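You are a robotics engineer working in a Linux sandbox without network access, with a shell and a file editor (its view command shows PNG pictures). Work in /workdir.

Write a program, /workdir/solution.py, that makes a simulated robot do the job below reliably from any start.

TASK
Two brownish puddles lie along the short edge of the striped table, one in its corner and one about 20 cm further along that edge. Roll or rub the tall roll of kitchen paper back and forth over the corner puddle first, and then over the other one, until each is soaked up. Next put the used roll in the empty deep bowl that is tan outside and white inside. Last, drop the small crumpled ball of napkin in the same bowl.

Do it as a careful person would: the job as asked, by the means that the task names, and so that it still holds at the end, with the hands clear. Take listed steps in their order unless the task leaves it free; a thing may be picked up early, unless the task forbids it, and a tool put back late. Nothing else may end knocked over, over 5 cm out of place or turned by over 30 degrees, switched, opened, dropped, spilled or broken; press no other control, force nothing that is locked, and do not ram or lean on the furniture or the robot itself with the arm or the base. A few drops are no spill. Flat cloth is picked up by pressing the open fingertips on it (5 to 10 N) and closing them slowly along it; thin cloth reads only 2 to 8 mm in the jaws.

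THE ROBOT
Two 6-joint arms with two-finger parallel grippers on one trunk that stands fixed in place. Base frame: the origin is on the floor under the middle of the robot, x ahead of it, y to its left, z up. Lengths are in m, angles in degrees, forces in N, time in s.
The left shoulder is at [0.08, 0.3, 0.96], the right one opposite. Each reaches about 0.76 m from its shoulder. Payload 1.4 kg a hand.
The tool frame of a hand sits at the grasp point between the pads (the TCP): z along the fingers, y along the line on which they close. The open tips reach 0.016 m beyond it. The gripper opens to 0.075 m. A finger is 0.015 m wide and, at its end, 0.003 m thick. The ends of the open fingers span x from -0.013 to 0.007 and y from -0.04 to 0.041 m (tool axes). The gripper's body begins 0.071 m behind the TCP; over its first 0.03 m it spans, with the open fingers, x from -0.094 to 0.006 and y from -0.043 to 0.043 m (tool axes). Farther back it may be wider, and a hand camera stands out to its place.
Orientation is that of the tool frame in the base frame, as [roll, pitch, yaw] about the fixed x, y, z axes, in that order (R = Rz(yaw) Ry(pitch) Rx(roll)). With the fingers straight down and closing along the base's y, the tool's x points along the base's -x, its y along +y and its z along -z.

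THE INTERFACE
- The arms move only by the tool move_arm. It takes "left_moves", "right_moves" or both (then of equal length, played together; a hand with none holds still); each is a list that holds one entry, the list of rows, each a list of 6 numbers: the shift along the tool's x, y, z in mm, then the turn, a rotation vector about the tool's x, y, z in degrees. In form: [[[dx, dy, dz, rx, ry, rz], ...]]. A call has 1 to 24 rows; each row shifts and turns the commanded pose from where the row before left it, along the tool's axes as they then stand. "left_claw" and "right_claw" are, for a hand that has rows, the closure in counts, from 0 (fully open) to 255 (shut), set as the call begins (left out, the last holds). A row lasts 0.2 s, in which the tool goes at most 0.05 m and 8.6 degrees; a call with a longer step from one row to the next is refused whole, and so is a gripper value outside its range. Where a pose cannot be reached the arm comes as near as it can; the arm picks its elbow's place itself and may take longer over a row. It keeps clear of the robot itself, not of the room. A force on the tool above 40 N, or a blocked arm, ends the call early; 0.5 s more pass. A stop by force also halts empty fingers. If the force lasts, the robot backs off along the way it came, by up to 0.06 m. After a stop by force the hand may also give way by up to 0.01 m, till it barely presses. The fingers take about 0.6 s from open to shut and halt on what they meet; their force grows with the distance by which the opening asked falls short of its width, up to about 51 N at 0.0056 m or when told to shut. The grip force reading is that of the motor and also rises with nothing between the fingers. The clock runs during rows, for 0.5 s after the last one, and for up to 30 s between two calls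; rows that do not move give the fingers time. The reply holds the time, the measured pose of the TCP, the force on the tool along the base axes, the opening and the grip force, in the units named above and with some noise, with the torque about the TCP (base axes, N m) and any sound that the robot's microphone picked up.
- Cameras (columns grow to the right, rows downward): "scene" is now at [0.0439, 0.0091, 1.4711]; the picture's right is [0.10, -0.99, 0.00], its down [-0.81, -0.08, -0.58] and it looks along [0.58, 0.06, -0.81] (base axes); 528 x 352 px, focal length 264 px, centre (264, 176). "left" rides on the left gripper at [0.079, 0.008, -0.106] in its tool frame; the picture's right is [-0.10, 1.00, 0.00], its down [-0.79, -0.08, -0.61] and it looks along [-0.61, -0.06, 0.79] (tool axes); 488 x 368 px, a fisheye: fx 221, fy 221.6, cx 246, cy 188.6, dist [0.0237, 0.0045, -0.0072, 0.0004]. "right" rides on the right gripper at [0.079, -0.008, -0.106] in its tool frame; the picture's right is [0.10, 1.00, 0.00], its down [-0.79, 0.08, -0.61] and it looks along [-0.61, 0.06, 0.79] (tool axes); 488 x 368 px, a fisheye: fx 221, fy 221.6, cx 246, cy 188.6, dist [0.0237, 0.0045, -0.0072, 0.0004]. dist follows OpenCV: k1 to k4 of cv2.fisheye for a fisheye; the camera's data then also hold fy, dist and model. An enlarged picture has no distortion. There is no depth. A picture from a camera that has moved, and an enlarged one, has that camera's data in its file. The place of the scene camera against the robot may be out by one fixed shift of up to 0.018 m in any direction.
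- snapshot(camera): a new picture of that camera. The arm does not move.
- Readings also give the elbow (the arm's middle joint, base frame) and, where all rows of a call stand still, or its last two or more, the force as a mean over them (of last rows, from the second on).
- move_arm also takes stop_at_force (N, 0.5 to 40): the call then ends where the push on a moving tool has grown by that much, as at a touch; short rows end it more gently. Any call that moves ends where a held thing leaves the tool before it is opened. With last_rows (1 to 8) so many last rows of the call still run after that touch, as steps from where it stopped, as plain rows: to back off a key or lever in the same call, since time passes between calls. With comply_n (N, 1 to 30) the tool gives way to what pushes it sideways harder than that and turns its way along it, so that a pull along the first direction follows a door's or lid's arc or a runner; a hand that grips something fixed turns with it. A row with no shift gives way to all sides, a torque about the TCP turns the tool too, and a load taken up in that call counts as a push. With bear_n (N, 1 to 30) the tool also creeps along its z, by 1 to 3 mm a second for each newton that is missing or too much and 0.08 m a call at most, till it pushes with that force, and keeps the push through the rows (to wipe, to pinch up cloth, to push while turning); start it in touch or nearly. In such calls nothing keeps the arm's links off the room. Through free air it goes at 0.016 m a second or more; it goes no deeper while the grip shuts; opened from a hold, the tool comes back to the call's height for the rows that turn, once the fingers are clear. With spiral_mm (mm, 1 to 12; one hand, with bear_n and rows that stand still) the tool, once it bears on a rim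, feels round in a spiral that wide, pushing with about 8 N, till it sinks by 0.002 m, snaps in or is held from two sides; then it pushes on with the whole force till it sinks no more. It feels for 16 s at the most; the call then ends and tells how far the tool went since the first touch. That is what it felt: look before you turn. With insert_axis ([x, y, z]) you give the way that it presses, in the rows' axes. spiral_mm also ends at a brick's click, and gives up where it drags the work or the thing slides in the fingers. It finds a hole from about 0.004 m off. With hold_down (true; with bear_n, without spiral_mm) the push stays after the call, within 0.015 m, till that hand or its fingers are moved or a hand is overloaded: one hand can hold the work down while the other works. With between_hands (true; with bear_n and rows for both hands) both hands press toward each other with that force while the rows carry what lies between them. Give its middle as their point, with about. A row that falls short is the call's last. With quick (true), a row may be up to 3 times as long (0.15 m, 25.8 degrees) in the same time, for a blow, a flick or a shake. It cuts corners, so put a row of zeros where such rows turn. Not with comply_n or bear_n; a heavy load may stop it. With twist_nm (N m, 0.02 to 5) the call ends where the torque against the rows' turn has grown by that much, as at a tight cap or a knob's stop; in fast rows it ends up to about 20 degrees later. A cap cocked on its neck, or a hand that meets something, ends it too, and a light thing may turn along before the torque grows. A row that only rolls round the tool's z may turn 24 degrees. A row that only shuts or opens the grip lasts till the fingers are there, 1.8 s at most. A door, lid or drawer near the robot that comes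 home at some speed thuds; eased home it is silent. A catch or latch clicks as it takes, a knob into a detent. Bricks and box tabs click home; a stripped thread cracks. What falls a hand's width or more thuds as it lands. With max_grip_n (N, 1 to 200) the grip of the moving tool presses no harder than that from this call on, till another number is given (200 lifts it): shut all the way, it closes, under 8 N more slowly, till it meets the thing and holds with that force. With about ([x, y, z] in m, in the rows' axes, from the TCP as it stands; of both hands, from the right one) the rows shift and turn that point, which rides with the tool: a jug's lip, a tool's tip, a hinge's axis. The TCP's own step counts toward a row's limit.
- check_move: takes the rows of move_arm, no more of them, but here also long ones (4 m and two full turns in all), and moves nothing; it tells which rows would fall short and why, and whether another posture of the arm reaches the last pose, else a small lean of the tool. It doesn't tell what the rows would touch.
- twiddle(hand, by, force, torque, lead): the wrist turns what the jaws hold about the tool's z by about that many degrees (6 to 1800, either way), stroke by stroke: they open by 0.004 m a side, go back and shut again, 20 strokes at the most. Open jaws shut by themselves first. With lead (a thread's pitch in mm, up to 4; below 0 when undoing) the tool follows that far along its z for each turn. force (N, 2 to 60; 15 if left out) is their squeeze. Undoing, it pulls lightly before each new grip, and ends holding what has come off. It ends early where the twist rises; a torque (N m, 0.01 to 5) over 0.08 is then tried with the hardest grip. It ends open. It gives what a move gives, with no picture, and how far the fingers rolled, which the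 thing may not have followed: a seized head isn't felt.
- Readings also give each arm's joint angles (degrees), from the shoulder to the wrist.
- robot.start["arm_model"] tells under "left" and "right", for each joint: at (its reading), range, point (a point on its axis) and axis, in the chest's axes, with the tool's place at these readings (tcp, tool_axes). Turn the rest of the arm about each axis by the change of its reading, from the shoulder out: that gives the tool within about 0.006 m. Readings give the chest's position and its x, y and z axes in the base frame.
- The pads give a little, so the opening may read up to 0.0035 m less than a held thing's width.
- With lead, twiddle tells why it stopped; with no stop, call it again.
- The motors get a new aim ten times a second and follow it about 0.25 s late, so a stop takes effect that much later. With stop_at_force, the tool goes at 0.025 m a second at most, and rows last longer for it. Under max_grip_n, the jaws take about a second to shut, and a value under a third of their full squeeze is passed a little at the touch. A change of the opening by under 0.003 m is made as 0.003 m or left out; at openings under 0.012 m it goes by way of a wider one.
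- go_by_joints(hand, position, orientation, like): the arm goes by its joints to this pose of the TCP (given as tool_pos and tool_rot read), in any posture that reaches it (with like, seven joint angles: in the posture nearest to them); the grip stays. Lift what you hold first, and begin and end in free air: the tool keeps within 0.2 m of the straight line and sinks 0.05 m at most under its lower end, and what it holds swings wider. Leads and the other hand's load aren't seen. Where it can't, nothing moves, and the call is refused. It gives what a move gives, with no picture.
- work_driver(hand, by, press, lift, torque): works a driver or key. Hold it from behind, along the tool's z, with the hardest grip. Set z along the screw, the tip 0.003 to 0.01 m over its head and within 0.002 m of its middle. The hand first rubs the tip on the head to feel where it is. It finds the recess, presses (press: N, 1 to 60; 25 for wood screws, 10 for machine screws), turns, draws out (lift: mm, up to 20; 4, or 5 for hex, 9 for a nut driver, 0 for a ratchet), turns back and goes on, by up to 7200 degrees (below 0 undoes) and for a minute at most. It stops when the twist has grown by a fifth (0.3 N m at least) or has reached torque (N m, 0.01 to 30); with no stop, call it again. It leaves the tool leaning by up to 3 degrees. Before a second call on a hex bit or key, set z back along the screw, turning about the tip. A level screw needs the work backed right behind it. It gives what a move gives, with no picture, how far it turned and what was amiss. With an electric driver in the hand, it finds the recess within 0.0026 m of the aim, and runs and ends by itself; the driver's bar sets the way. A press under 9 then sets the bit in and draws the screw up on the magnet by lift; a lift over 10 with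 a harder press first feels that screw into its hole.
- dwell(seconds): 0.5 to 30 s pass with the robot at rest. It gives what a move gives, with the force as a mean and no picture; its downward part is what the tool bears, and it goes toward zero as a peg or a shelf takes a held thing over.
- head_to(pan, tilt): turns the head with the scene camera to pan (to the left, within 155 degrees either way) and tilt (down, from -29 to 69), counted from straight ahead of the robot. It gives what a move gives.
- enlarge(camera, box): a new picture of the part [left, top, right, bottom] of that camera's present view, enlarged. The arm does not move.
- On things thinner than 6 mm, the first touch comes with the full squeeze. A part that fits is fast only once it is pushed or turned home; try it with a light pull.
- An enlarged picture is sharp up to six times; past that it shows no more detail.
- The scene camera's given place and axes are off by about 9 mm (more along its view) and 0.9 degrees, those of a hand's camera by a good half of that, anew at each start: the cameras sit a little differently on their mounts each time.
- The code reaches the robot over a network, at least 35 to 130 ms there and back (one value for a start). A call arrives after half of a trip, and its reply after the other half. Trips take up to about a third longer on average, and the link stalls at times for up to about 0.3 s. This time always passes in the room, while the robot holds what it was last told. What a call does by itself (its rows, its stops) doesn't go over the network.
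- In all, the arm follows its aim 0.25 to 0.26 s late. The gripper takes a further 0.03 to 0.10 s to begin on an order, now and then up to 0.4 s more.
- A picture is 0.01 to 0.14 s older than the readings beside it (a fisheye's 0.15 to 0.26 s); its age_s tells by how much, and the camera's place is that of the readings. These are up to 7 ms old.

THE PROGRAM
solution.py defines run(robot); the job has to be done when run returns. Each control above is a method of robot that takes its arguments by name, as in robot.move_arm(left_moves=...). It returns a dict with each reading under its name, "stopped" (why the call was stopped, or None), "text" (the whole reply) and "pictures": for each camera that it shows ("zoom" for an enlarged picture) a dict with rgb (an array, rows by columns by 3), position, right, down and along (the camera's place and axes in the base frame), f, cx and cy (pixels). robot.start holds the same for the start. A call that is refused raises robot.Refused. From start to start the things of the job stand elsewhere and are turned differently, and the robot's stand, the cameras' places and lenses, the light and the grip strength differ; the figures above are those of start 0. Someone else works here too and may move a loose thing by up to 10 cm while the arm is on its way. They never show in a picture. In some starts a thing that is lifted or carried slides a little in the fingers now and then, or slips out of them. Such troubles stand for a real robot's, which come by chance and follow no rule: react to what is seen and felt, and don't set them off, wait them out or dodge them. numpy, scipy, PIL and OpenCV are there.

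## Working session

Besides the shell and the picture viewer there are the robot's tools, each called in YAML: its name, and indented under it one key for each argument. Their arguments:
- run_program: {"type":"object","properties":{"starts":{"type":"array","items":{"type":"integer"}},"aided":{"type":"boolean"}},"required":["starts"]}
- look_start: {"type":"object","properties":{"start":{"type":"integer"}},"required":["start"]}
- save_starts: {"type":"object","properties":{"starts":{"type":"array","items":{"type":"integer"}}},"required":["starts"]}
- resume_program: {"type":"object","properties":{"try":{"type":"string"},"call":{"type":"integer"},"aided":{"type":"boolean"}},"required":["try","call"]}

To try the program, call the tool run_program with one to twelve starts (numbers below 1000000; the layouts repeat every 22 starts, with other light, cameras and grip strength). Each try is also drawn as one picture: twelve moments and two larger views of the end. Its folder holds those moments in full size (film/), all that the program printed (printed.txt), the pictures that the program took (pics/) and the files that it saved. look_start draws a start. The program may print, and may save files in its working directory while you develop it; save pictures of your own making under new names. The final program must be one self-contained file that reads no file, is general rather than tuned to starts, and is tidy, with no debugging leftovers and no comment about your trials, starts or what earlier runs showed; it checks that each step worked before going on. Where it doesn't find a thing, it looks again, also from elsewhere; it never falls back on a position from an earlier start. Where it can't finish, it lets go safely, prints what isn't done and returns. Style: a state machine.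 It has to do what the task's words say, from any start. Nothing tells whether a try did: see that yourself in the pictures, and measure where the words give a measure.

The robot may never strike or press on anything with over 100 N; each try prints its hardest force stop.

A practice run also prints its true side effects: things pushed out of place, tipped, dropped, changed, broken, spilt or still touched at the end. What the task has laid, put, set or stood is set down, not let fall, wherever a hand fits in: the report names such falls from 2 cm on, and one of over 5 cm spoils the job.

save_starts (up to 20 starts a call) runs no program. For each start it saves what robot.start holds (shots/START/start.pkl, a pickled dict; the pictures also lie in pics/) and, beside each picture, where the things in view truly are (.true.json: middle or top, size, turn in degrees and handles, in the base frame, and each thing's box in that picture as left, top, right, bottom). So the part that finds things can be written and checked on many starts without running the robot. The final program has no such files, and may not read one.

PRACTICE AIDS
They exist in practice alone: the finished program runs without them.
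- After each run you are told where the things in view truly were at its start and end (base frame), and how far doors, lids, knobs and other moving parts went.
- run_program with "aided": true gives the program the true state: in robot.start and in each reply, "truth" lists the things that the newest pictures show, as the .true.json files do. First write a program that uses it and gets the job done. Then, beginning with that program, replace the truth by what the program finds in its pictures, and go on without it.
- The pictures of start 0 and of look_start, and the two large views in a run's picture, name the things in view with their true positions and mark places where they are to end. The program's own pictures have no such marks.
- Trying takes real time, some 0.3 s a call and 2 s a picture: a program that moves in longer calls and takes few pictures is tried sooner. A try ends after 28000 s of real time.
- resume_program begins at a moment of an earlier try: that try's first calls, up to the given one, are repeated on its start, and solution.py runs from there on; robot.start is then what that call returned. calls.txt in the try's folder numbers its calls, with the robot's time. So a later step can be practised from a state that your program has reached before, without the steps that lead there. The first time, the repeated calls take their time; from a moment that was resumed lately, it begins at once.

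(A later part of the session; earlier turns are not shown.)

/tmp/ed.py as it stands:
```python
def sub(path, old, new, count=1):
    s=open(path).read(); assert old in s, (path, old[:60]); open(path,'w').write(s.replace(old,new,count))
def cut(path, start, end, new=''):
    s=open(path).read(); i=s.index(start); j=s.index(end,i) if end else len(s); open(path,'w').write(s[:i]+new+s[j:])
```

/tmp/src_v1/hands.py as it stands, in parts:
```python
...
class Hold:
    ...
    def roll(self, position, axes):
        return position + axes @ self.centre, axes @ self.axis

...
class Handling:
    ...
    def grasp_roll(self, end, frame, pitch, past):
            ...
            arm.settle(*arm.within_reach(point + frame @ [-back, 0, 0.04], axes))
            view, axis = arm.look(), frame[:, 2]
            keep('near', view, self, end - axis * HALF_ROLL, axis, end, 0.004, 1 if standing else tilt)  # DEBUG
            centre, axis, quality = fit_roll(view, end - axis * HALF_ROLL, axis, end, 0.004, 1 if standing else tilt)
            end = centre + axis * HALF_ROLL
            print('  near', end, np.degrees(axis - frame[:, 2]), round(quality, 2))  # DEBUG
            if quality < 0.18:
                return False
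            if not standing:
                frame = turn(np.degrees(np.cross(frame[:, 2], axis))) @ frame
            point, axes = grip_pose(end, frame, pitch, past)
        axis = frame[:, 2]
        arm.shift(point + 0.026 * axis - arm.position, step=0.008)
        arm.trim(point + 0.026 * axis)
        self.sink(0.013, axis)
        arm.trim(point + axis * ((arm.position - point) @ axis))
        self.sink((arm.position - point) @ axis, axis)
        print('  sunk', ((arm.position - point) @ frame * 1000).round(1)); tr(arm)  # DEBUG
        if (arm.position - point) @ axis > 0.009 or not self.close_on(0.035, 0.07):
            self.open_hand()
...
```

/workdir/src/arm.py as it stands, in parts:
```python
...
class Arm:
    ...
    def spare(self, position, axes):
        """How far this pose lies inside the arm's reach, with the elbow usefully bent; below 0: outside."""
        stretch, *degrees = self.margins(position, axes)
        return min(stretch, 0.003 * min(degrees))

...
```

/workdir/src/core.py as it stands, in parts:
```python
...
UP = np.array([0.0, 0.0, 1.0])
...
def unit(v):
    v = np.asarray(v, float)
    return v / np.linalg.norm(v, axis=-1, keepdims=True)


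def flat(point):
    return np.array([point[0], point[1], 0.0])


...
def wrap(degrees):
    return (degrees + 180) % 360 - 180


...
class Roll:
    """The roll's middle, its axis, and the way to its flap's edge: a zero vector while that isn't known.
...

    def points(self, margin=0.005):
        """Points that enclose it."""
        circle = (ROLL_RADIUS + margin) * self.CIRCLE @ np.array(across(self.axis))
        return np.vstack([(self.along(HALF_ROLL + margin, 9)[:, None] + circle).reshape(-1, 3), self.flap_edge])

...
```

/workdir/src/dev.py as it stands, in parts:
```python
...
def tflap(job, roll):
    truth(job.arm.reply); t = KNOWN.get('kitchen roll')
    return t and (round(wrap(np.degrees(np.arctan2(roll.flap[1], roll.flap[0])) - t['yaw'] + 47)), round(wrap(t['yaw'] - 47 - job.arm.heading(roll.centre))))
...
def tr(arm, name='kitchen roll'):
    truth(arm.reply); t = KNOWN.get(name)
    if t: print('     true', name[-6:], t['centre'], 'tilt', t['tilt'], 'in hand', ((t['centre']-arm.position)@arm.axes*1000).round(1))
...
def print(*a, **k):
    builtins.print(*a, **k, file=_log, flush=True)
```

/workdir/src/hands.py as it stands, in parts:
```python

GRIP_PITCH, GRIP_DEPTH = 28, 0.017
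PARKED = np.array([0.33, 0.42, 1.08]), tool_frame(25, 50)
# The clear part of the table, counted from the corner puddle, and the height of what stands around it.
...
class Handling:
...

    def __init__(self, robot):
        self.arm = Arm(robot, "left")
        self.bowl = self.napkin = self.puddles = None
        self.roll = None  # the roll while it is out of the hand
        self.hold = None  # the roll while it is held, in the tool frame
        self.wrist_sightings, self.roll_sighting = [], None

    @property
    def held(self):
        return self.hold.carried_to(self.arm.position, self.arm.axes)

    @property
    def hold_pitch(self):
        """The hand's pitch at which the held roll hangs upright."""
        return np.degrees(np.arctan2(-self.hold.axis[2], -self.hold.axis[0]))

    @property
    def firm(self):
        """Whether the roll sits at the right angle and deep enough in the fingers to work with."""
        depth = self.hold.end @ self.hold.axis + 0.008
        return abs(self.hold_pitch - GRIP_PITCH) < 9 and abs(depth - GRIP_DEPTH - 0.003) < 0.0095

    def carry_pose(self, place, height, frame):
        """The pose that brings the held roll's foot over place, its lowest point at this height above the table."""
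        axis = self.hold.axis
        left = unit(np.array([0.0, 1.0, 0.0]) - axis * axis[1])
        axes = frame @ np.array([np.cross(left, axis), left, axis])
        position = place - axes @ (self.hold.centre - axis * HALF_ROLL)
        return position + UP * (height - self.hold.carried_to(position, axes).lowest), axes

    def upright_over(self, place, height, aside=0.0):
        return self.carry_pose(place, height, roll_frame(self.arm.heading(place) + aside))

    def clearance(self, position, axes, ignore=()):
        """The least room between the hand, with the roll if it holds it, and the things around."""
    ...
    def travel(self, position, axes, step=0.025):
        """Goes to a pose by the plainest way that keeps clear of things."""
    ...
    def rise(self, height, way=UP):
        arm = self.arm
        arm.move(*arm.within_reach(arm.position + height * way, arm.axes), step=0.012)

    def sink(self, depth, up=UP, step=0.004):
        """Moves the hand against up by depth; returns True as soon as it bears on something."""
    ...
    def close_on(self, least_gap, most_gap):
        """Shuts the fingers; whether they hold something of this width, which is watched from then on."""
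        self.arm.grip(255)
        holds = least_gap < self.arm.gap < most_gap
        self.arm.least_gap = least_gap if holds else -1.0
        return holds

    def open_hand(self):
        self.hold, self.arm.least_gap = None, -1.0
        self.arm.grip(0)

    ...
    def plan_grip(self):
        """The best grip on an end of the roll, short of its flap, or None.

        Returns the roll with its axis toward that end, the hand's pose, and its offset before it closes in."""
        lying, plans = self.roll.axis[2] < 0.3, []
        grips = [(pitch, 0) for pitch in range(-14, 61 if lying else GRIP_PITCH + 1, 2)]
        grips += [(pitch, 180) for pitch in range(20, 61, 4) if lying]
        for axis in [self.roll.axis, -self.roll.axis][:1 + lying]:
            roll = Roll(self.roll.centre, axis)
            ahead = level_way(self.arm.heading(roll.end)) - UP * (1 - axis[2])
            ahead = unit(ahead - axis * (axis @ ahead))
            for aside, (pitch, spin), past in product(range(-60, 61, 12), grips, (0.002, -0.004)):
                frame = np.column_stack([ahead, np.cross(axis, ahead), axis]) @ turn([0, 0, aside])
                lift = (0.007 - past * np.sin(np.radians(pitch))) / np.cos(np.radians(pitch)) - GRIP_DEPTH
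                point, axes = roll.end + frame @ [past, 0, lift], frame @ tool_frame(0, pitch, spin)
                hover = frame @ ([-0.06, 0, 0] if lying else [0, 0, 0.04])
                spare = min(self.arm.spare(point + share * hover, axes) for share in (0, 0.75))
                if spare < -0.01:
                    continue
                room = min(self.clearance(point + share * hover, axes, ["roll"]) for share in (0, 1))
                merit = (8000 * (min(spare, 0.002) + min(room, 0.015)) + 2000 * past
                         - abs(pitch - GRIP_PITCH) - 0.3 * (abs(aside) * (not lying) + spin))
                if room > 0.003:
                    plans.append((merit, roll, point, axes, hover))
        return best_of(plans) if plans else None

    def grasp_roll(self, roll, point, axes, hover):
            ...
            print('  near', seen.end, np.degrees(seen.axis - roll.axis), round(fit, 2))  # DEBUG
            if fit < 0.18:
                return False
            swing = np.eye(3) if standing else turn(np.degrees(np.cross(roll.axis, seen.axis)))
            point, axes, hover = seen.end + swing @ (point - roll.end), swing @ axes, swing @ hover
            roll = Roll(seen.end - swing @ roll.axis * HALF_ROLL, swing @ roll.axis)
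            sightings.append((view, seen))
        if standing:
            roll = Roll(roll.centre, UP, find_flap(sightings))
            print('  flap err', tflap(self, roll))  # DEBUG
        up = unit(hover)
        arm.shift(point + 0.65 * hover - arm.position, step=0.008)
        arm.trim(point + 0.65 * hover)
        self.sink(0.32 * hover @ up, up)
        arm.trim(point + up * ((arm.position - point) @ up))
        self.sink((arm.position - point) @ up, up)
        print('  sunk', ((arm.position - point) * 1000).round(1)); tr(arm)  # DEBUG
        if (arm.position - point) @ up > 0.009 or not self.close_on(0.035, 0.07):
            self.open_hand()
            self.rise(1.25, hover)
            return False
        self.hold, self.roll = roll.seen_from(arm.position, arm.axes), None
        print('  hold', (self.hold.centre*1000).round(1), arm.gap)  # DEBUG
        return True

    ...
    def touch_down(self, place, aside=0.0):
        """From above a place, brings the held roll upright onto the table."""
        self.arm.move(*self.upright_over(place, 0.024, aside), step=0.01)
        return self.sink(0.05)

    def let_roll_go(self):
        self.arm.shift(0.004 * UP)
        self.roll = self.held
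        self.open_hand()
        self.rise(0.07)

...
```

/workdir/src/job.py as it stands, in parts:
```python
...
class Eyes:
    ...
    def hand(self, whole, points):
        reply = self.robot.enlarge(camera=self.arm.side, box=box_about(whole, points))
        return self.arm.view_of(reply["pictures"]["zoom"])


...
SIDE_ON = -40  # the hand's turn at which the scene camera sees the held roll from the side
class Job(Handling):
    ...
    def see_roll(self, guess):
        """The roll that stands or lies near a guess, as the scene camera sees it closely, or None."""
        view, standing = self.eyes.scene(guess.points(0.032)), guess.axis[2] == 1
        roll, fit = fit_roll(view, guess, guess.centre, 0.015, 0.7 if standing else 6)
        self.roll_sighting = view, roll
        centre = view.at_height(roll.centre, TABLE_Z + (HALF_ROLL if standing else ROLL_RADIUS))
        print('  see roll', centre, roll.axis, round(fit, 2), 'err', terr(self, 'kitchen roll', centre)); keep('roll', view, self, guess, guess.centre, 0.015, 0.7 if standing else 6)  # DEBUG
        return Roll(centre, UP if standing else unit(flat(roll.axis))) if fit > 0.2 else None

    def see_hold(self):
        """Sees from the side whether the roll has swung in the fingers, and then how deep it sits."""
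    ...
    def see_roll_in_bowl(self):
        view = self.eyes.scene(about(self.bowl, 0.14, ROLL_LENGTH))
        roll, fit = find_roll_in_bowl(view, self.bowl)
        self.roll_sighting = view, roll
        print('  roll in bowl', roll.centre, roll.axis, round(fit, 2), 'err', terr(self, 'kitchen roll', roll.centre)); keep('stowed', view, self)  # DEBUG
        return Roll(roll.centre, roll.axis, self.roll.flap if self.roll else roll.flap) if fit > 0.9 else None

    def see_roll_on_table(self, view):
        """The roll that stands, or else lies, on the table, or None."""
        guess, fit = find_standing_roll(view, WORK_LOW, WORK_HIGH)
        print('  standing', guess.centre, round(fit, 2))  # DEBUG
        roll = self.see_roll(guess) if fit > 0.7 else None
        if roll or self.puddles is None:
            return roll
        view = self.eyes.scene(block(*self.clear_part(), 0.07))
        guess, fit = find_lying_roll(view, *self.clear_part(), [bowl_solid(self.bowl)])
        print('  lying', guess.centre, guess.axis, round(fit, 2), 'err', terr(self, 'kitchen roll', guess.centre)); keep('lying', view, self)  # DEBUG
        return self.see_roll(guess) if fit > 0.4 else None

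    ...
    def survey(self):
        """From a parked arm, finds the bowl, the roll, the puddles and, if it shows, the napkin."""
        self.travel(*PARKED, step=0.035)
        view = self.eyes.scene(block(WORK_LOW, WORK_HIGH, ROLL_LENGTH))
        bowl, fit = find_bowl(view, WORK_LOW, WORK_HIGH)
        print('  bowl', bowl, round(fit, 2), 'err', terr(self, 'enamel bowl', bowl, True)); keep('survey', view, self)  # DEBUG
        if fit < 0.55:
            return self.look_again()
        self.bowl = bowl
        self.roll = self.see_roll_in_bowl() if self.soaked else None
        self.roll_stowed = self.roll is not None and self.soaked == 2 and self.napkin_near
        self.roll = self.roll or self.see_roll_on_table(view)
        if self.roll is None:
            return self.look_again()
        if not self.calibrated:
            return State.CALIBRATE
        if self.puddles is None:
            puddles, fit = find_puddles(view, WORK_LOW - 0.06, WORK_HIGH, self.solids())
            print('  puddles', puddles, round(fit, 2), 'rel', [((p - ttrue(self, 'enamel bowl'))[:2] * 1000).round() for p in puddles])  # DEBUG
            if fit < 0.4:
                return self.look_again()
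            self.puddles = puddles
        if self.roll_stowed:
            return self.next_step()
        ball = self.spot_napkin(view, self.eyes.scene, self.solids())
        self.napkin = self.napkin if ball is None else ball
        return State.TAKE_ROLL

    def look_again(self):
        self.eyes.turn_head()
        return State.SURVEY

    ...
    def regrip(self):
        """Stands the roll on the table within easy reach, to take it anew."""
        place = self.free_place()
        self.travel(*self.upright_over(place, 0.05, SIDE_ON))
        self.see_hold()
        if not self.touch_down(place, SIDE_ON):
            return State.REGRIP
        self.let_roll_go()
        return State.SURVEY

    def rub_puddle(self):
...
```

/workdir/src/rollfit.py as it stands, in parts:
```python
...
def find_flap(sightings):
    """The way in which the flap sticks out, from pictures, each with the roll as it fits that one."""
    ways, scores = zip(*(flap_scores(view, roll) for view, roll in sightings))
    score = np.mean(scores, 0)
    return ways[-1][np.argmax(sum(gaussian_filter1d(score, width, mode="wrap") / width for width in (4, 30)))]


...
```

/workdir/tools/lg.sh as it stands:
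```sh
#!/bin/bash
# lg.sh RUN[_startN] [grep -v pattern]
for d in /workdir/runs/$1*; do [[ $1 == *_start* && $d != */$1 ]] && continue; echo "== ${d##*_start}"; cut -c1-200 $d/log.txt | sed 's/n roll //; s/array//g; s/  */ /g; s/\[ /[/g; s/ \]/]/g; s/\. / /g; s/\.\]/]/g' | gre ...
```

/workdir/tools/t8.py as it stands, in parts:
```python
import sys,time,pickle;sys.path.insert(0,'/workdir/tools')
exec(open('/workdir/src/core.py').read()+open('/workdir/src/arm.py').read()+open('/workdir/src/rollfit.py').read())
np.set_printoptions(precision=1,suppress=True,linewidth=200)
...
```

```bash
cd /workdir; cp -r src /tmp/src_v2; cat > /tmp/e1.py <<'E'
import sys; sys.path.insert(0,'/tmp')
from ed import *
C,H,J='/workdir/src/core.py','/workdir/src/hands.py','/workdir/src/job.py'
sub(C,'''    def points(self, margin=0.005):''','''    def flap_bearing(self, axes):
        """By how many degrees the flap points to the left of the fingers of a hand with these axes."""
        return np.degrees(np.arctan2(self.flap @ axes[:, 1], self.flap @ np.cross(axes[:, 1], self.axis)))

    def points(self, margin=0.005):''')
sub(H,'''GRIP_PITCH, GRIP_DEPTH = 28, 0.017
''','''# A shallow grip on the roll's end stays short of its flap. A deep one needs the flap to point away from the hand.
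GRIP_PITCH, SHALLOW, DEEP, FLAP_AWAY = 28, 0.017, 0.032, 18
''')
sub(H,'''        self.wrist_sightings, self.roll_sighting = [], None
''','''        self.wrist_sightings, self.roll_sighting = [], None
        self.deep_misses = 0
''')
cut(H,'''    @property
    def firm(self):''','''    def carry_pose''','''    @property
    def work_depth(self):
        return DEEP if self.deep_misses < 3 else SHALLOW

    def suits_work(self, roll, axes, slack=38):
        """Whether a hand with these axes stands rightly to the roll and its flap for the grip to work with."""
        pitch = np.degrees(np.arctan2(-roll.axis @ axes[:, 2], -roll.axis @ axes[:, 0]))
        return abs(pitch - GRIP_PITCH) < 9 and (self.work_depth == SHALLOW
                                                or abs(roll.flap_bearing(axes) - FLAP_AWAY) < slack)

    @property
    def firm(self):
        """Whether the roll sits at the right angle and deep enough in the fingers to work with."""
        depth = self.hold.end @ self.hold.axis + 0.008
        return self.suits_work(self.hold, np.eye(3), 45) and 0.68 * self.work_depth < depth < self.work_depth + 0.014

''')
sub(H,'''            roll = Roll(self.roll.centre, axis)
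''','''            roll = Roll(self.roll.centre, axis, self.roll.flap)
''')
sub(H,'''/ np.cos(np.radians(pitch)) - GRIP_DEPTH''','''/ np.cos(np.radians(pitch)) - SHALLOW''')
sub(H,'''                merit = (8000 * (min(spare, 0.002) + min(room, 0.015)) + 2000 * past
                         - abs(pitch - GRIP_PITCH) - 0.3 * (abs(aside) * (not lying) + spin))
''','''                merit = 8000 * (min(spare, 0.002) + min(room, 0.015)) + 2000 * past - abs(pitch - GRIP_PITCH) - 0.3 * spin
                if not lying:
                    merit += (30 * self.suits_work(roll, axes, 20) - 0.3 * abs(aside)
                              - 0.5 * abs(wrap(roll.flap_bearing(axes) - FLAP_AWAY)))
''')
sub(H,'''        """The best grip on an end of the roll, short of its flap, or None.''','''        """The best shallow grip on an end of the roll, or None.''')
sub(H,'''            roll = Roll(roll.centre, UP, find_flap(sightings))
            print('  flap err', tflap(self, roll))  # DEBUG
        up = unit(hover)
''','''            roll = Roll(roll.centre, UP, find_flap(sightings))
            print('  flap err', tflap(self, roll), 'bearing', round(roll.flap_bearing(axes)))  # DEBUG
        up, deep = unit(hover), standing and self.suits_work(roll, axes)
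''')
sub(H,'''        self.sink((arm.position - point) @ up, up)
        print('  sunk', ((arm.position - point) * 1000).round(1)); tr(arm)  # DEBUG
        if (arm.position - point) @ up > 0.009 or not self.close_on(0.035, 0.07):
            self.open_hand()
            self.rise(1.25, hover)
''','''        point = point - deep * (self.work_depth - SHALLOW) * up
        self.sink((arm.position - point) @ up, up)
        print('  sunk', deep, ((arm.position - point) * 1000).round(1)); tr(arm)  # DEBUG
        if (arm.position - point) @ up > 0.008 or not self.close_on(0.035, 0.056 if deep else 0.07):
            self.deep_misses += deep
            self.open_hand()
            self.rise(1.25 + 0.4 * deep, hover)
''')
sub(H,'''    def let_roll_go(self):''','''    def plan_turn(self, place):
        """How far to turn the hand aside when it stands the roll at a place, so that the flap points away."""
        def merit(aside):
            pose = self.upright_over(place, 0.02, aside)
            short = min(self.arm.spare(*pose) - 0.012, self.clearance(*pose) - 0.025, 0)
            return 5000 * short - 0.1 * abs(aside) - abs(wrap(self.hold.flap_bearing(np.eye(3)) + aside - FLAP_AWAY))

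        return max(range(-60, 61, 5), key=merit)

    def let_roll_go(self):''')
sub(J,'''        self.see_hold()
        if not self.touch_down(place, SIDE_ON):
''','''        self.see_hold()
        aside = self.plan_turn(place)
        print('  turn', aside, round(self.hold.flap_bearing(np.eye(3))))  # DEBUG
        self.travel(*self.upright_over(place, 0.05, aside))
        if not self.touch_down(place, aside):
''')
sub(J,'''        return Roll(centre, UP if standing else unit(flat(roll.axis))) if fit > 0.2 else None
''','''        if not standing:
            return Roll(centre, unit(flat(roll.axis))) if fit > 0.3 else None
        return Roll(centre, UP, find_flap([self.roll_sighting])) if fit > 0.2 else None
''')
sub(J,'''        return self.see_roll(guess) if fit > 0.4 else None''','''        return self.see_roll(guess) if fit > 0.6 else None''')
E
python3 /tmp/e1.py; tools/b.sh; grep -h "see roll" runs/02[012]*/log.txt | awk '{for(i=1;i<=NF;i++) if($i=="err") print $(i-1)}' | sort -n | uniq -c | tr '\n' ' '
```

```text
      2 0.05       2 0.06       1 0.09       2 0.23      15 0.24       6 0.25       1 0.32       1 0.33       2 0.34       2 0.35       3 0.36      10 0.37      14 0.38       8 0.39       6 0.4       6 0.41      12 0.42      13 0.43       9 0.44       8 0.45      13 0.46      10 0.47       4 0.48       1 0.49       1 0.5       2 0.51 
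```

```bash
cd /workdir; cat > /tmp/e2.py <<'E'
import sys; sys.path.insert(0,'/tmp')
from ed import *
C,H,J='/workdir/src/core.py','/workdir/src/hands.py','/workdir/src/job.py'
sub(J,'''        return Roll(roll.centre, roll.axis, self.roll.flap if self.roll else roll.flap) if fit > 0.9 else None''','''        return roll if fit > 0.9 else None''')
sub(J,'''        self.roll = self.see_roll_in_bowl() if self.soaked else None
        self.roll_stowed = self.roll is not None and self.soaked == 2 and self.napkin_near
        self.roll = self.roll or self.see_roll_on_table(view)
        if self.roll is None:
            return self.look_again()
''','''        roll = self.see_roll_in_bowl() if self.soaked else None
        self.roll_stowed = roll is not None and self.soaked == 2 and self.napkin_near
        roll, last = roll or self.see_roll_on_table(view), self.roll
        if roll is None:
            return self.look_again()
        unmoved = last and np.linalg.norm(last.centre - roll.centre) < (0.06 if self.roll_stowed else 0.025)
        self.roll = Roll(roll.centre, roll.axis, last.flap) if unmoved and last.flap.any() else roll
''')
sub(H,'''            roll = Roll(roll.centre, UP, find_flap(sightings))
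''','''            self.roll = roll = Roll(roll.centre, UP, find_flap(sightings))
''')
E
python3 /tmp/e2.py; tools/b.sh
```

```text
(no output)
```

run_program:
  starts: [12,17,10,19,20,4,6,8,9,11,0,1]
  aided: true

```text
start 12: the program ran to its end; ended at 530 s after 479 calls; force stops 0; side effects: none; picture: runs/024_start12/film.png
truly, at the start (base frame, m): kitchen roll middle [0.727, 0.164, 0.949], turned -162.0 degrees; enamel bowl middle [0.59, -0.23, 0.915], turned -90.0 degrees; crumpled napkin middle [0.752, -0.033, 0.87], turned 48.0 degrees; dough crate middle [0.675, -0.495, 0.896], turned -86.0 degrees; dough crate lid middle [0.675, -0.495, 0.945], turned -86.0 degrees; striped cloth middle [0.678, -0.49, 0.946], its own corners [[0.447, -0.337, 0.933], [0.483, -0.67, 0.925], [0.893, -0.639, 0.928], [0.864, -0.323, 0.908]], 92% lying open
truly, at the end (base frame, m): kitchen roll middle [0.585, -0.213, 0.953], turned 19.0 degrees; enamel bowl middle [0.59, -0.23, 0.915], turned -90.0 degrees; dough crate middle [0.675, -0.495, 0.896], turned -86.0 degrees; dough crate lid middle [0.675, -0.495, 0.945], turned -86.0 degrees; striped cloth middle [0.678, -0.49, 0.946], its own corners [[0.447, -0.337, 0.933], [0.483, -0.67, 0.925], [0.893, -0.639, 0.928], [0.864, -0.323, 0.908]], 92% lying open
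truly, parts that move: red storage box latch turns from 0 (shut) to 80 (open) degrees: -0 at the start, -0 to -0 on the way, -0 at the end; red storage box lid turns from 0 (shut) to 110 (open) degrees: -0 at the start, -0 to -0 on the way, -0 at the end

start 17: the program ran to its end; ended at 259 s after 229 calls; force stops 0; side effects: none; picture: runs/024_start17/film.png
truly, at the start (base frame, m): kitchen roll middle [0.709, -0.011, 0.949], turned 28.0 degrees; enamel bowl middle [0.54, -0.23, 0.915], turned -90.0 degrees; crumpled napkin middle [0.692, -0.106, 0.87], turned -149.0 degrees; dough crate middle [0.625, -0.495, 0.896], turned -86.0 degrees; dough crate lid middle [0.625, -0.495, 0.945], turned -86.0 degrees; striped cloth middle [0.628, -0.49, 0.946], its own corners [[0.397, -0.337, 0.933], [0.433, -0.67, 0.925], [0.843, -0.639, 0.928], [0.814, -0.323, 0.907]], 92% lying open
truly, at the end (base frame, m): kitchen roll middle [0.533, -0.229, 0.953], turned 22.0 degrees; enamel bowl middle [0.54, -0.23, 0.915], turned -90.0 degrees; crumpled napkin middle [0.588, -0.208, 0.874], turned 133.0 degrees; dough crate middle [0.625, -0.495, 0.896], turned -86.0 degrees; dough crate lid middle [0.625, -0.495, 0.945], turned -86.0 degrees; striped cloth middle [0.628, -0.49, 0.946], its own corners [[0.397, -0.337, 0.933], [0.433, -0.67, 0.925], [0.843, -0.639, 0.928], [0.814, -0.323, 0.907]], 92% lying open
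truly, parts that move: red storage box latch turns from 0 (shut) to 80 (open) degrees: -0 at the start, -0 to -0 on the way, -0 at the end; red storage box lid turns from 0 (shut) to 110 (open) degrees: -0 at the start, -0 to -0 on the way, -0 at the end

start 10: the program ran to its end; ended at 1171 s after 1047 calls; force stops 0; side effects: enamel bowl was pushed out of place; picture: runs/024_start10/film.png
truly, at the start (base frame, m): kitchen roll middle [0.793, 0.126, 0.949], turned -104.0 degrees; enamel bowl middle [0.59, -0.13, 0.915], turned -90.0 degrees; crumpled napkin middle [0.758, -0.059, 0.87], turned 177.0 degrees; dough crate middle [0.675, -0.395, 0.896], turned -86.0 degrees; dough crate lid middle [0.675, -0.395, 0.945], turned -86.0 degrees; striped cloth middle [0.678, -0.39, 0.946], its own corners [[0.447, -0.237, 0.933], [0.483, -0.57, 0.925], [0.893, -0.539, 0.928], [0.864, -0.223, 0.908]], 92% lying open
truly, at the end (base frame, m): kitchen roll middle [0.502, -0.052, 0.956], turned 36.0 degrees; enamel bowl middle [0.535, -0.083, 0.915], turned -86.0 degrees; dough crate middle [0.675, -0.395, 0.896], turned -86.0 degrees; dough crate lid middle [0.675, -0.395, 0.945], turned -86.0 degrees; striped cloth middle [0.678, -0.39, 0.946], its own corners [[0.447, -0.237, 0.933], [0.483, -0.57, 0.925], [0.893, -0.539, 0.928], [0.864, -0.223, 0.908]], 92% lying open
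truly, parts that move: red storage box latch turns from 0 (shut) to 80 (open) degrees: -0 at the start, -0 to -0 on the way, -0 at the end; red storage box lid turns from 0 (shut) to 110 (open) degrees: -0 at the start, -0 to -0 on the way, -0 at the end

start 19: the program ran to its end; ended at 1103 s after 1028 calls; force stops 0; side effects: enamel bowl was pushed out of place; picture: runs/024_start19/film.png
truly, at the start (base frame, m): kitchen roll middle [0.797, 0.124, 0.949], turned 96.0 degrees; enamel bowl middle [0.59, -0.13, 0.915], turned -90.0 degrees; crumpled napkin middle [0.681, 0.05, 0.87], turned 42.0 degrees; dough crate middle [0.675, -0.395, 0.896], turned -86.0 degrees; dough crate lid middle [0.675, -0.395, 0.945], turned -86.0 degrees; striped cloth middle [0.678, -0.39, 0.946], its own corners [[0.447, -0.237, 0.933], [0.483, -0.57, 0.925], [0.893, -0.539, 0.928], [0.864, -0.223, 0.908]], 92% lying open
truly, at the end (base frame, m): kitchen roll middle [0.545, -0.071, 0.953], turned 71.0 degrees; enamel bowl middle [0.538, -0.076, 0.915], turned -84.0 degrees; crumpled napkin middle [0.553, -0.127, 0.875], turned 35.0 degrees; dough crate middle [0.675, -0.395, 0.896], turned -86.0 degrees; dough crate lid middle [0.675, -0.395, 0.945], turned -86.0 degrees; striped cloth middle [0.678, -0.39, 0.946], its own corners [[0.447, -0.237, 0.933], [0.483, -0.57, 0.925], [0.893, -0.539, 0.928], [0.864, -0.223, 0.908]], 92% lying open
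truly, parts that move: red storage box latch turns from 0 (shut) to 80 (open) degrees: -0 at the start, -0 to -0 on the way, -0 at the end; red storage box lid turns from 0 (shut) to 110 (open) degrees: -0 at the start, -0 to -0 on the way, -0 at the end

start 20: the program ran to its end; ended at 244 s after 210 calls; force stops 0; side effects: none; picture: runs/024_start20/film.png
truly, at the start (base frame, m): kitchen roll middle [0.648, 0.204, 0.949], turned -54.0 degrees; enamel bowl middle [0.54, -0.13, 0.915], turned -90.0 degrees; crumpled napkin middle [0.667, 0.086, 0.87], turned -169.0 degrees; dough crate middle [0.625, -0.395, 0.896], turned -86.0 degrees; dough crate lid middle [0.625, -0.395, 0.945], turned -86.0 degrees; striped cloth middle [0.628, -0.39, 0.946], its own corners [[0.397, -0.237, 0.933], [0.433, -0.57, 0.925], [0.843, -0.539, 0.928], [0.814, -0.223, 0.908]], 92% lying open
truly, at the end (base frame, m): kitchen roll middle [0.53, -0.137, 0.953], turned 23.0 degrees; enamel bowl middle [0.54, -0.13, 0.915], turned -90.0 degrees; crumpled napkin middle [0.571, -0.088, 0.873], turned -172.0 degrees; dough crate middle [0.625, -0.395, 0.896], turned -86.0 degrees; dough crate lid middle [0.625, -0.395, 0.945], turned -86.0 degrees; striped cloth middle [0.628, -0.39, 0.946], its own corners [[0.397, -0.237, 0.933], [0.433, -0.57, 0.925], [0.843, -0.539, 0.928], [0.814, -0.223, 0.908]], 92% lying open
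truly, parts that move: red storage box latch turns from 0 (shut) to 80 (open) degrees: -0 at the start, -0 to -0 on the way, -0 at the end; red storage box lid turns from 0 (shut) to 110 (open) degrees: -0 at the start, -0 to -0 on the way, -0 at the end

start 4: the program ran to its end; ended at 174 s after 148 calls; force stops 0; side effects: none; picture: runs/024_start4/film.png
truly, at the start (base frame, m): kitchen roll middle [0.581, 0.142, 0.949], turned 99.0 degrees; enamel bowl middle [0.54, -0.13, 0.915], turned -90.0 degrees; crumpled napkin middle [0.626, 0.034, 0.87], turned 95.0 degrees; dough crate middle [0.625, -0.395, 0.896], turned -86.0 degrees; dough crate lid middle [0.625, -0.395, 0.945], turned -86.0 degrees; striped cloth middle [0.628, -0.39, 0.946], its own corners [[0.397, -0.237, 0.933], [0.433, -0.57, 0.925], [0.843, -0.539, 0.928], [0.814, -0.223, 0.908]], 92% lying open
truly, at the end (base frame, m): kitchen roll middle [0.532, -0.126, 0.953], turned 26.0 degrees; enamel bowl middle [0.54, -0.13, 0.915], turned -90.0 degrees; crumpled napkin middle [0.586, -0.118, 0.872], turned 54.0 degrees; dough crate middle [0.625, -0.395, 0.896], turned -86.0 degrees; dough crate lid middle [0.625, -0.395, 0.945], turned -86.0 degrees; striped cloth middle [0.628, -0.39, 0.946], its own corners [[0.397, -0.237, 0.933], [0.433, -0.57, 0.925], [0.843, -0.539, 0.928], [0.814, -0.223, 0.908]], 92% lying open
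truly, parts that move: red storage box latch turns from 0 (shut) to 80 (open) degrees: -0 at the start, -0 to -0 on the way, -0 at the end

start 6: the program ran to its end; ended at 313 s after 282 calls; force stops 0; side effects: none; picture: runs/024_start6/film.png
truly, at the start (base frame, m): kitchen roll middle [0.751, 0.14, 0.949], turned 3.0 degrees; enamel bowl middle [0.54, -0.18, 0.915], turned -90.0 degrees; crumpled napkin middle [0.629, 0.028, 0.87], turned -52.0 degrees; dough crate middle [0.625, -0.445, 0.896], turned -86.0 degrees; dough crate lid middle [0.625, -0.445, 0.945], turned -86.0 degrees; striped cloth middle [0.628, -0.44, 0.946], its own corners [[0.397, -0.287, 0.933], [0.433, -0.62, 0.925], [0.843, -0.589, 0.928], [0.814, -0.273, 0.908]], 92% lying open
truly, at the end (base frame, m): kitchen roll middle [0.536, -0.184, 0.953], turned 29.0 degrees; enamel bowl middle [0.54, -0.18, 0.915], turned -90.0 degrees; crumpled napkin middle [0.59, -0.172, 0.875], turned -79.0 degrees; dough crate middle [0.625, -0.445, 0.896], turned -86.0 degrees; dough crate lid middle [0.625, -0.445, 0.945], turned -86.0 degrees; striped cloth middle [0.628, -0.44, 0.946], its own corners [[0.397, -0.287, 0.933], [0.433, -0.62, 0.925], [0.843, -0.589, 0.928], [0.814, -0.273, 0.907]], 92% lying open
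truly, parts that move: red storage box latch turns from 0 (shut) to 80 (open) degrees: -0 at the start, -0 to -0 on the way, -0 at the end; red storage box lid turns from 0 (shut) to 110 (open) degrees: -0 at the start, -0 to -0 on the way, -0 at the end

start 8: the program ran to its end; ended at 216 s after 190 calls; force stops 0; side effects: none; picture: runs/024_start8/film.png
truly, at the start (base frame, m): kitchen roll middle [0.623, 0.163, 0.949], turned 138.0 degrees; enamel bowl middle [0.49, -0.13, 0.915], turned -90.0 degrees; crumpled napkin middle [0.592, 0.028, 0.87], turned 19.0 degrees; striped cloth middle [0.578, -0.39, 0.946], its own corners [[0.347, -0.237, 0.933], [0.383, -0.57, 0.925], [0.793, -0.539, 0.928], [0.764, -0.223, 0.908]], 92% lying open; dough crate middle [0.575, -0.395, 0.896], turned -86.0 degrees
truly, at the end (base frame, m): kitchen roll middle [0.488, -0.128, 0.953], turned 23.0 degrees; enamel bowl middle [0.49, -0.13, 0.915], turned -90.0 degrees; crumpled napkin middle [0.53, -0.093, 0.874], turned 16.0 degrees; striped cloth middle [0.578, -0.39, 0.946], its own corners [[0.347, -0.237, 0.933], [0.383, -0.57, 0.925], [0.793, -0.539, 0.928], [0.764, -0.223, 0.908]], 92% lying open; dough crate middle [0.575, -0.395, 0.896], turned -86.0 degrees
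truly, parts that move: red storage box latch turns from 0 (shut) to 80 (open) degrees: -0 at the start, -0 to -0 on the way, -0 at the end

start 9: the program ran to its end; ended at 262 s after 215 calls; force stops 0; side effects: none; picture: runs/024_start9/film.png
truly, at the start (base frame, m): kitchen roll middle [0.78, 0.105, 0.949], turned -36.0 degrees; enamel bowl middle [0.59, -0.18, 0.915], turned -90.0 degrees; crumpled napkin middle [0.698, -0.006, 0.87], turned -132.0 degrees; dough crate middle [0.675, -0.445, 0.896], turned -86.0 degrees; dough crate lid middle [0.675, -0.445, 0.945], turned -86.0 degrees; striped cloth middle [0.678, -0.44, 0.946], its own corners [[0.447, -0.287, 0.933], [0.483, -0.62, 0.925], [0.893, -0.589, 0.928], [0.864, -0.273, 0.908]], 92% lying open
truly, at the end (base frame, m): kitchen roll middle [0.581, -0.17, 0.953], turned 13.0 degrees; enamel bowl middle [0.59, -0.18, 0.915], turned -90.0 degrees; dough crate middle [0.675, -0.445, 0.896], turned -86.0 degrees; dough crate lid middle [0.675, -0.445, 0.945], turned -86.0 degrees; striped cloth middle [0.678, -0.44, 0.946], its own corners [[0.447, -0.287, 0.933], [0.483, -0.62, 0.925], [0.893, -0.589, 0.928], [0.864, -0.273, 0.908]], 92% lying open
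truly, parts that move: red storage box latch turns from 0 (shut) to 80 (open) degrees: -0 at the start, -0 to -0 on the way, -0 at the end; red storage box lid turns from 0 (shut) to 110 (open) degrees: -0 at the start, -0 to -0 on the way, -0 at the end

start 11: the program ran to its end; ended at 631 s after 614 calls; force stops 0; side effects: none; picture: runs/024_start11/film.png
truly, at the start (base frame, m): kitchen roll middle [0.795, 0.103, 0.949], turned 114.0 degrees; enamel bowl middle [0.59, -0.23, 0.915], turned -90.0 degrees; crumpled napkin middle [0.76, -0.161, 0.87], turned -115.0 degrees; dough crate middle [0.675, -0.495, 0.896], turned -86.0 degrees; dough crate lid middle [0.675, -0.495, 0.945], turned -86.0 degrees; striped cloth middle [0.678, -0.49, 0.946], its own corners [[0.447, -0.337, 0.933], [0.483, -0.67, 0.925], [0.893, -0.639, 0.928], [0.864, -0.323, 0.908]], 92% lying open
truly, at the end (base frame, m): kitchen roll middle [0.61, 0.078, 0.949], turned 50.0 degrees; enamel bowl middle [0.59, -0.23, 0.915], turned -90.0 degrees; crumpled napkin middle [0.774, -0.156, 0.87], turned -128.0 degrees; dough crate middle [0.675, -0.495, 0.896], turned -86.0 degrees; dough crate lid middle [0.675, -0.495, 0.945], turned -86.0 degrees; striped cloth middle [0.678, -0.49, 0.946], its own corners [[0.447, -0.337, 0.933], [0.483, -0.67, 0.925], [0.893, -0.639, 0.928], [0.864, -0.323, 0.908]], 92% lying open
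truly, parts that move: red storage box latch turns from 0 (shut) to 80 (open) degrees: -0 at the start, -0 to -0 on the way, -0 at the end; red storage box lid turns from 0 (shut) to 110 (open) degrees: -0 at the start, -0 to -0 on the way, -0 at the end

start 0: the program ran to its end; ended at 215 s after 196 calls; force stops 0; side effects: none; picture: runs/024_start0/film.png
truly, at the start (base frame, m): kitchen roll middle [0.679, 0.254, 0.949], turned 12.0 degrees; enamel bowl middle [0.54, -0.13, 0.915], turned -90.0 degrees; crumpled napkin middle [0.723, 0.008, 0.87], turned -10.0 degrees; dough crate middle [0.625, -0.395, 0.896], turned -86.0 degrees; dough crate lid middle [0.625, -0.395, 0.945], turned -86.0 degrees; striped cloth middle [0.628, -0.39, 0.946], its own corners [[0.397, -0.237, 0.933], [0.433, -0.57, 0.925], [0.843, -0.539, 0.928], [0.814, -0.223, 0.908]], 92% lying open
truly, at the end (base frame, m): kitchen roll middle [0.524, -0.125, 0.953], turned -44.0 degrees; enamel bowl middle [0.54, -0.13, 0.915], turned -90.0 degrees; dough crate middle [0.625, -0.395, 0.896], turned -86.0 degrees; dough crate lid middle [0.625, -0.395, 0.945], turned -86.0 degrees; striped cloth middle [0.628, -0.39, 0.946], its own corners [[0.397, -0.237, 0.933], [0.433, -0.57, 0.925], [0.843, -0.539, 0.928], [0.814, -0.223, 0.908]], 92% lying open
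truly, parts that move: red storage box latch turns from 0 (shut) to 80 (open) degrees: -0 at the start, -0 to -0 on the way, -0 at the end; red storage box lid turns from 0 (shut) to 110 (open) degrees: -0 at the start, -0 to -0 on the way, -0 at the end

start 1: the program ran to its end; ended at 338 s after 313 calls; force stops 0; side effects: none; picture: runs/024_start1/film.png
truly, at the start (base frame, m): kitchen roll middle [0.709, 0.099, 0.949], turned -30.0 degrees; enamel bowl middle [0.54, -0.13, 0.915], turned -90.0 degrees; crumpled napkin middle [0.691, -0.03, 0.87], turned -158.0 degrees; dough crate middle [0.625, -0.395, 0.896], turned -86.0 degrees; dough crate lid middle [0.625, -0.395, 0.945], turned -86.0 degrees; striped cloth middle [0.628, -0.39, 0.946], its own corners [[0.397, -0.237, 0.933], [0.433, -0.57, 0.925], [0.843, -0.539, 0.928], [0.814, -0.223, 0.908]], 92% lying open
truly, at the end (base frame, m): kitchen roll middle [0.532, -0.133, 0.953], turned 27.0 degrees; enamel bowl middle [0.54, -0.13, 0.915], turned -90.0 degrees; crumpled napkin middle [0.589, -0.104, 0.873], turned 145.0 degrees; dough crate middle [0.625, -0.395, 0.896], turned -86.0 degrees; dough crate lid middle [0.625, -0.395, 0.945], turned -86.0 degrees; striped cloth middle [0.628, -0.39, 0.946], its own corners [[0.397, -0.237, 0.933], [0.433, -0.57, 0.925], [0.843, -0.539, 0.928], [0.814, -0.223, 0.908]], 92% lying open
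truly, parts that move: red storage box latch turns from 0 (shut) to 80 (open) degrees: -0 at the start, -0 to -0 on the way, -0 at the end; red storage box lid turns from 0 (shut) to 110 (open) degrees: -0 at the start, -0 to -0 on the way, -0 at the end
```

```bash
cd /workdir; cat > tools/st.sh <<'E'
#!/bin/bash
# one line of states per try
for d in /workdir/runs/$1*; do echo "${d##*_start}: $(grep -E '^[A-Z]|^Not|^The' $d/log.txt | grep -vE '^(START|CALIBRATE|CHECK_PUDDLE)' | sed -E 's/^TROUBLE (again )?([A-Za-z]+).*/!\2/; s/^SURVEY.*/s/; s/^TAKE_ROLL.*/T/; s/^REGRIP.*/G/; s/^RUB.*/rub/; s/^RAKE.*/K/; s/^STOW.*/STOW/; s/^TAKE_NAP.*/N/; s/^DROP.*/D/; s/^LAY.*/LAY/' | tr '\n' ' ')"; done
E
chmod +x tools/st.sh; tools/st.sh 024; tools/lg.sh 024_start10 'napkin[?!]|see bowl|standing|study|puddles|bowl \[|see roll|near|roll in bowl|off \[|true \[|^ hold' | head -120
```

```text
0: s s T rub rub K K K STOW s N D 
1: s s T G s T rub rub K K K K G s T K STOW s N D 
10: s s T G s T G s T rub rub K K G s T K !Lost s T K K STOW s N s T K STOW s N s T G s T K STOW s N s T G s T K STOW s N s T G s T K STOW s N s T K STOW s N s T G s T K STOW s N s T G s T K STOW s N Not done: the napkin is not in the bowl 
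11: s s T G s T rub rub K K K K K K K K K K K K K K K K K K K K K Not done: the roll is not in the bowl Not done: the napkin is not in the bowl 
12: s s T G s T G s T rub rub rub rub K G s T G s T K K G s T K K K STOW s N D 
17: s s T G s T rub rub K K K STOW s N D 
19: s s T G s T rub rub K K STOW s N D N s T G s T K STOW s N s T G s T G s T K STOW s N s T G s T K STOW s N s T G s T K STOW s N s T G s T K STOW s N s T G s T K STOW s N Not done: the napkin is not in the bowl 
20: s s T G s T rub rub K K STOW s N D 
4: s s T rub rub K STOW s N D 
6: s s T G s T rub rub rub rub K G s T K STOW s N D 
8: s s T G s T rub rub K STOW s N D 
9: s s T G s T rub rub K K STOW s N D 
== 10
START 0
SURVEY 3
CALIBRATE 5
 shift [7.249 8.585 0.752] cal -0.5 1.8
SURVEY 18
TAKE_ROLL 20
 plan [0 0 1] [0.959 -0.223 0.174] pitch -10 spare 0.008
 flap err (0, -137) bearing -138
 sunk False [-0.9 -1.1 -0.6]
REGRIP 46
 ~ 48 IN HAND [91 4 -18] -> [89 -2 -22] tilt 2 gap 0.0529
 see hold 0.2 0.3
 check hold -1 pitch -10 depth 16 False err [6 -2 1]
 turn 55 -137
 ~ 52 IN HAND [89 -2 -22] -> [87 4 -12] tilt 1 gap 0.0529
SURVEY 66
TAKE_ROLL 69
 plan [0 0 1] [0.599 -0.649 -0.469] pitch 28 spare 0.024
 flap err (1, -81) bearing -45
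 sunk False [1.4 -2 -3.9]
REGRIP 96
 see hold 0.6 0.14
 check hold 1 pitch 29 depth 23 False err [1 -1 -1]
 turn 35 -45
SURVEY 110
TAKE_ROLL 113
 plan [0 0 1] [0.715 -0.518 -0.469] pitch 28 spare 0.051
 flap err (6, -8) bearing 21
 sunk True [1.5 -1.1 1.1]
RUB 142
 check hold -3 pitch 28 depth 29 True err [1 0 -2]
 touched -0.0036 -0.008
CHECK_PUDDLE 168
 wet 0 0.98 []
RUB 170
 check hold 1 pitch 28 depth 30 True err [2 -2 -1]
 touched -0.0015 -0.008
CHECK_PUDDLE 196
 wet 0 1.0 []
RAKE 199
 see hold 0.0 0.14
 check hold 0 pitch 28 depth 29 True err [2 -0 -5]
 lookout [0.469 0.042 1.11] [0.704 -0.15 -0.695] 133 189 49
 lookout [0.569 0.242 1.11] [0.715 -0.079 -0.695] 137 140 66
 rake [0 0.06 -15 0.031 0.011 0.058]
 check hold 0 pitch 28 depth 29 True err [3 -5 3]
 ~ 226 napkin moved [758 -59 870] -> [726 -51 870] tilt 0 gap 0.0502
 ~ 230 IN HAND [70 1 29] -> [73 3 26] tilt 25 gap 0.0502
 ~ 230 napkin moved [726 -51 870] -> [711 -46 872] tilt 30 gap 0.0502
 ~ 233 napkin moved [711 -46 872] -> [696 -43 871] tilt 52 gap 0.05
RAKE 235
 see hold 9.0 0.22
 check hold -8 pitch 19 depth 21 False err [-3 4 -5]
REGRIP 242
 ~ 244 IN HAND [73 3 26] -> [77 1 23] tilt 5 gap 0.0502
 see hold -5.1 0.19
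 check hold 4 pitch 24 depth 25 True err [3 -4 -1]
 turn -5 21
SURVEY 256
TAKE_ROLL 259
 plan [0 0 1] [0.865 -0.178 -0.469] pitch 28 spare 0.066
 flap err (-10, 13) bearing 3
 sunk True [2.1 -0.9 -3.5]
RAKE 291
 see hold 5.7 0.21
 check hold -4 pitch 23 depth 32 True err [-5 4 -6]
 lookout [0.569 0.242 1.11] [0.715 -0.079 -0.695] 129 197 68
 rake [0 0.035 -30 0.016 0.011 0.032]
 ~ 304 IN HAND [65 1 28] -> [157 -12 -31] tilt 1 gap 0.0
TROUBLE Lost() [0.676 0.043 1.107] time_s: 304.1 left_tool_pos: [0.6767, 0.0432, 1.105] left_tool_rot: [-62.6, 84.1, -112.7] left_ft_force: [3.5, -0.6, 1.3] left_ft_torque: [-0.03, 0.03
SURVEY 308
TAKE_ROLL 312
 plan [0 0 1] [0.629 -0.663 -0.407] pitch 24 spare 0.019
 flap err (-15, 0) bearing 8
 sunk True [1.2 -1.5 0.3]
RAKE 341
 see hold -0.5 0.16
 check hold -1 pitch 25 depth 31 True err [0 2 -4]
 rake [20 0.06 -30 0.015 0.011 0.051]
 check hold 0 pitch 25 depth 30 True err [3 -4 -1]
 ~ 355 napkin moved [696 -43 871] -> [660 -21 871] tilt 46 gap 0.0502
 ~ 356 IN HAND [68 0 28] -> [72 1 24] tilt 21 gap 0.05
 ~ 361 napkin moved [660 -21 871] -> [643 -16 872] tilt 53 gap 0.0497
RAKE 364
 tight way 0.01 0.001
 ~ 367 IN HAND [72 1 24] -> [67 -0 25] tilt 2 gap 0.0497
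 see hold 0.4 0.23
 check hold 1 pitch 25 depth 31 True err [3 1 -4]
STOW_ROLL 368
 check hold 0 pitch 25 depth 31 True err [3 1 -0]
 stow [12 -7 4 25 0]
 ~ 377 IN HAND [67 -0 25] -> [73 -2 27] tilt 15 gap 0.0497
 in bowl True 0.008 err [2 -1 1]
SURVEY 388
TAKE_NAPKIN 392
 pinch -0.021 [0.636 -0.006 0.872] [0.394 -0.63 -0.669]
SURVEY 394
TAKE_ROLL 395
 plan [0 0 1] [0.738 -0.582 -0.342] pitch 20 spare 0.021
 flap err (-14, 21) bearing 6
 sunk True [0.7 -0.6 -3.5]
 ~ 428 l bowl moved [590 -130 915] -> [573 -116 915] tilt 0 gap 0.0497
RAKE 428
 ~ 431 IN HAND [69 -1 25] -> [64 -1 21] tilt 1 gap 0.0497
 see hold -1.2 0.19
 check hold -2 pitch 22 depth 34 True err [1 1 -6]
STOW_ROLL 432
 check hold 1 pitch 22 depth 35 True err [2 2 0]
 stow [12 -7 4 25 0]
 ~ 441 IN HAND [64 -1 21] -> [69 -3 24] tilt 12 gap 0.0497
 in bowl True 0.003 err [1 -0 -1]
SURVEY 458
TAKE_NAPKIN 461
 pinch -0.022 [0.635 -0.007 0.872] [0.543 -0.507 -0.669]
SURVEY 463
TAKE_ROLL 464
 plan [0.014 -0.032 0.999] [0.726 -0.558 -0.403] pitch 22 spare 0.02
 sunk False [0.2 0.2 -0.9]
 ~ 488 l bowl moved [573 -116 915] -> [554 -98 915] tilt 0 gap 0.0497
```

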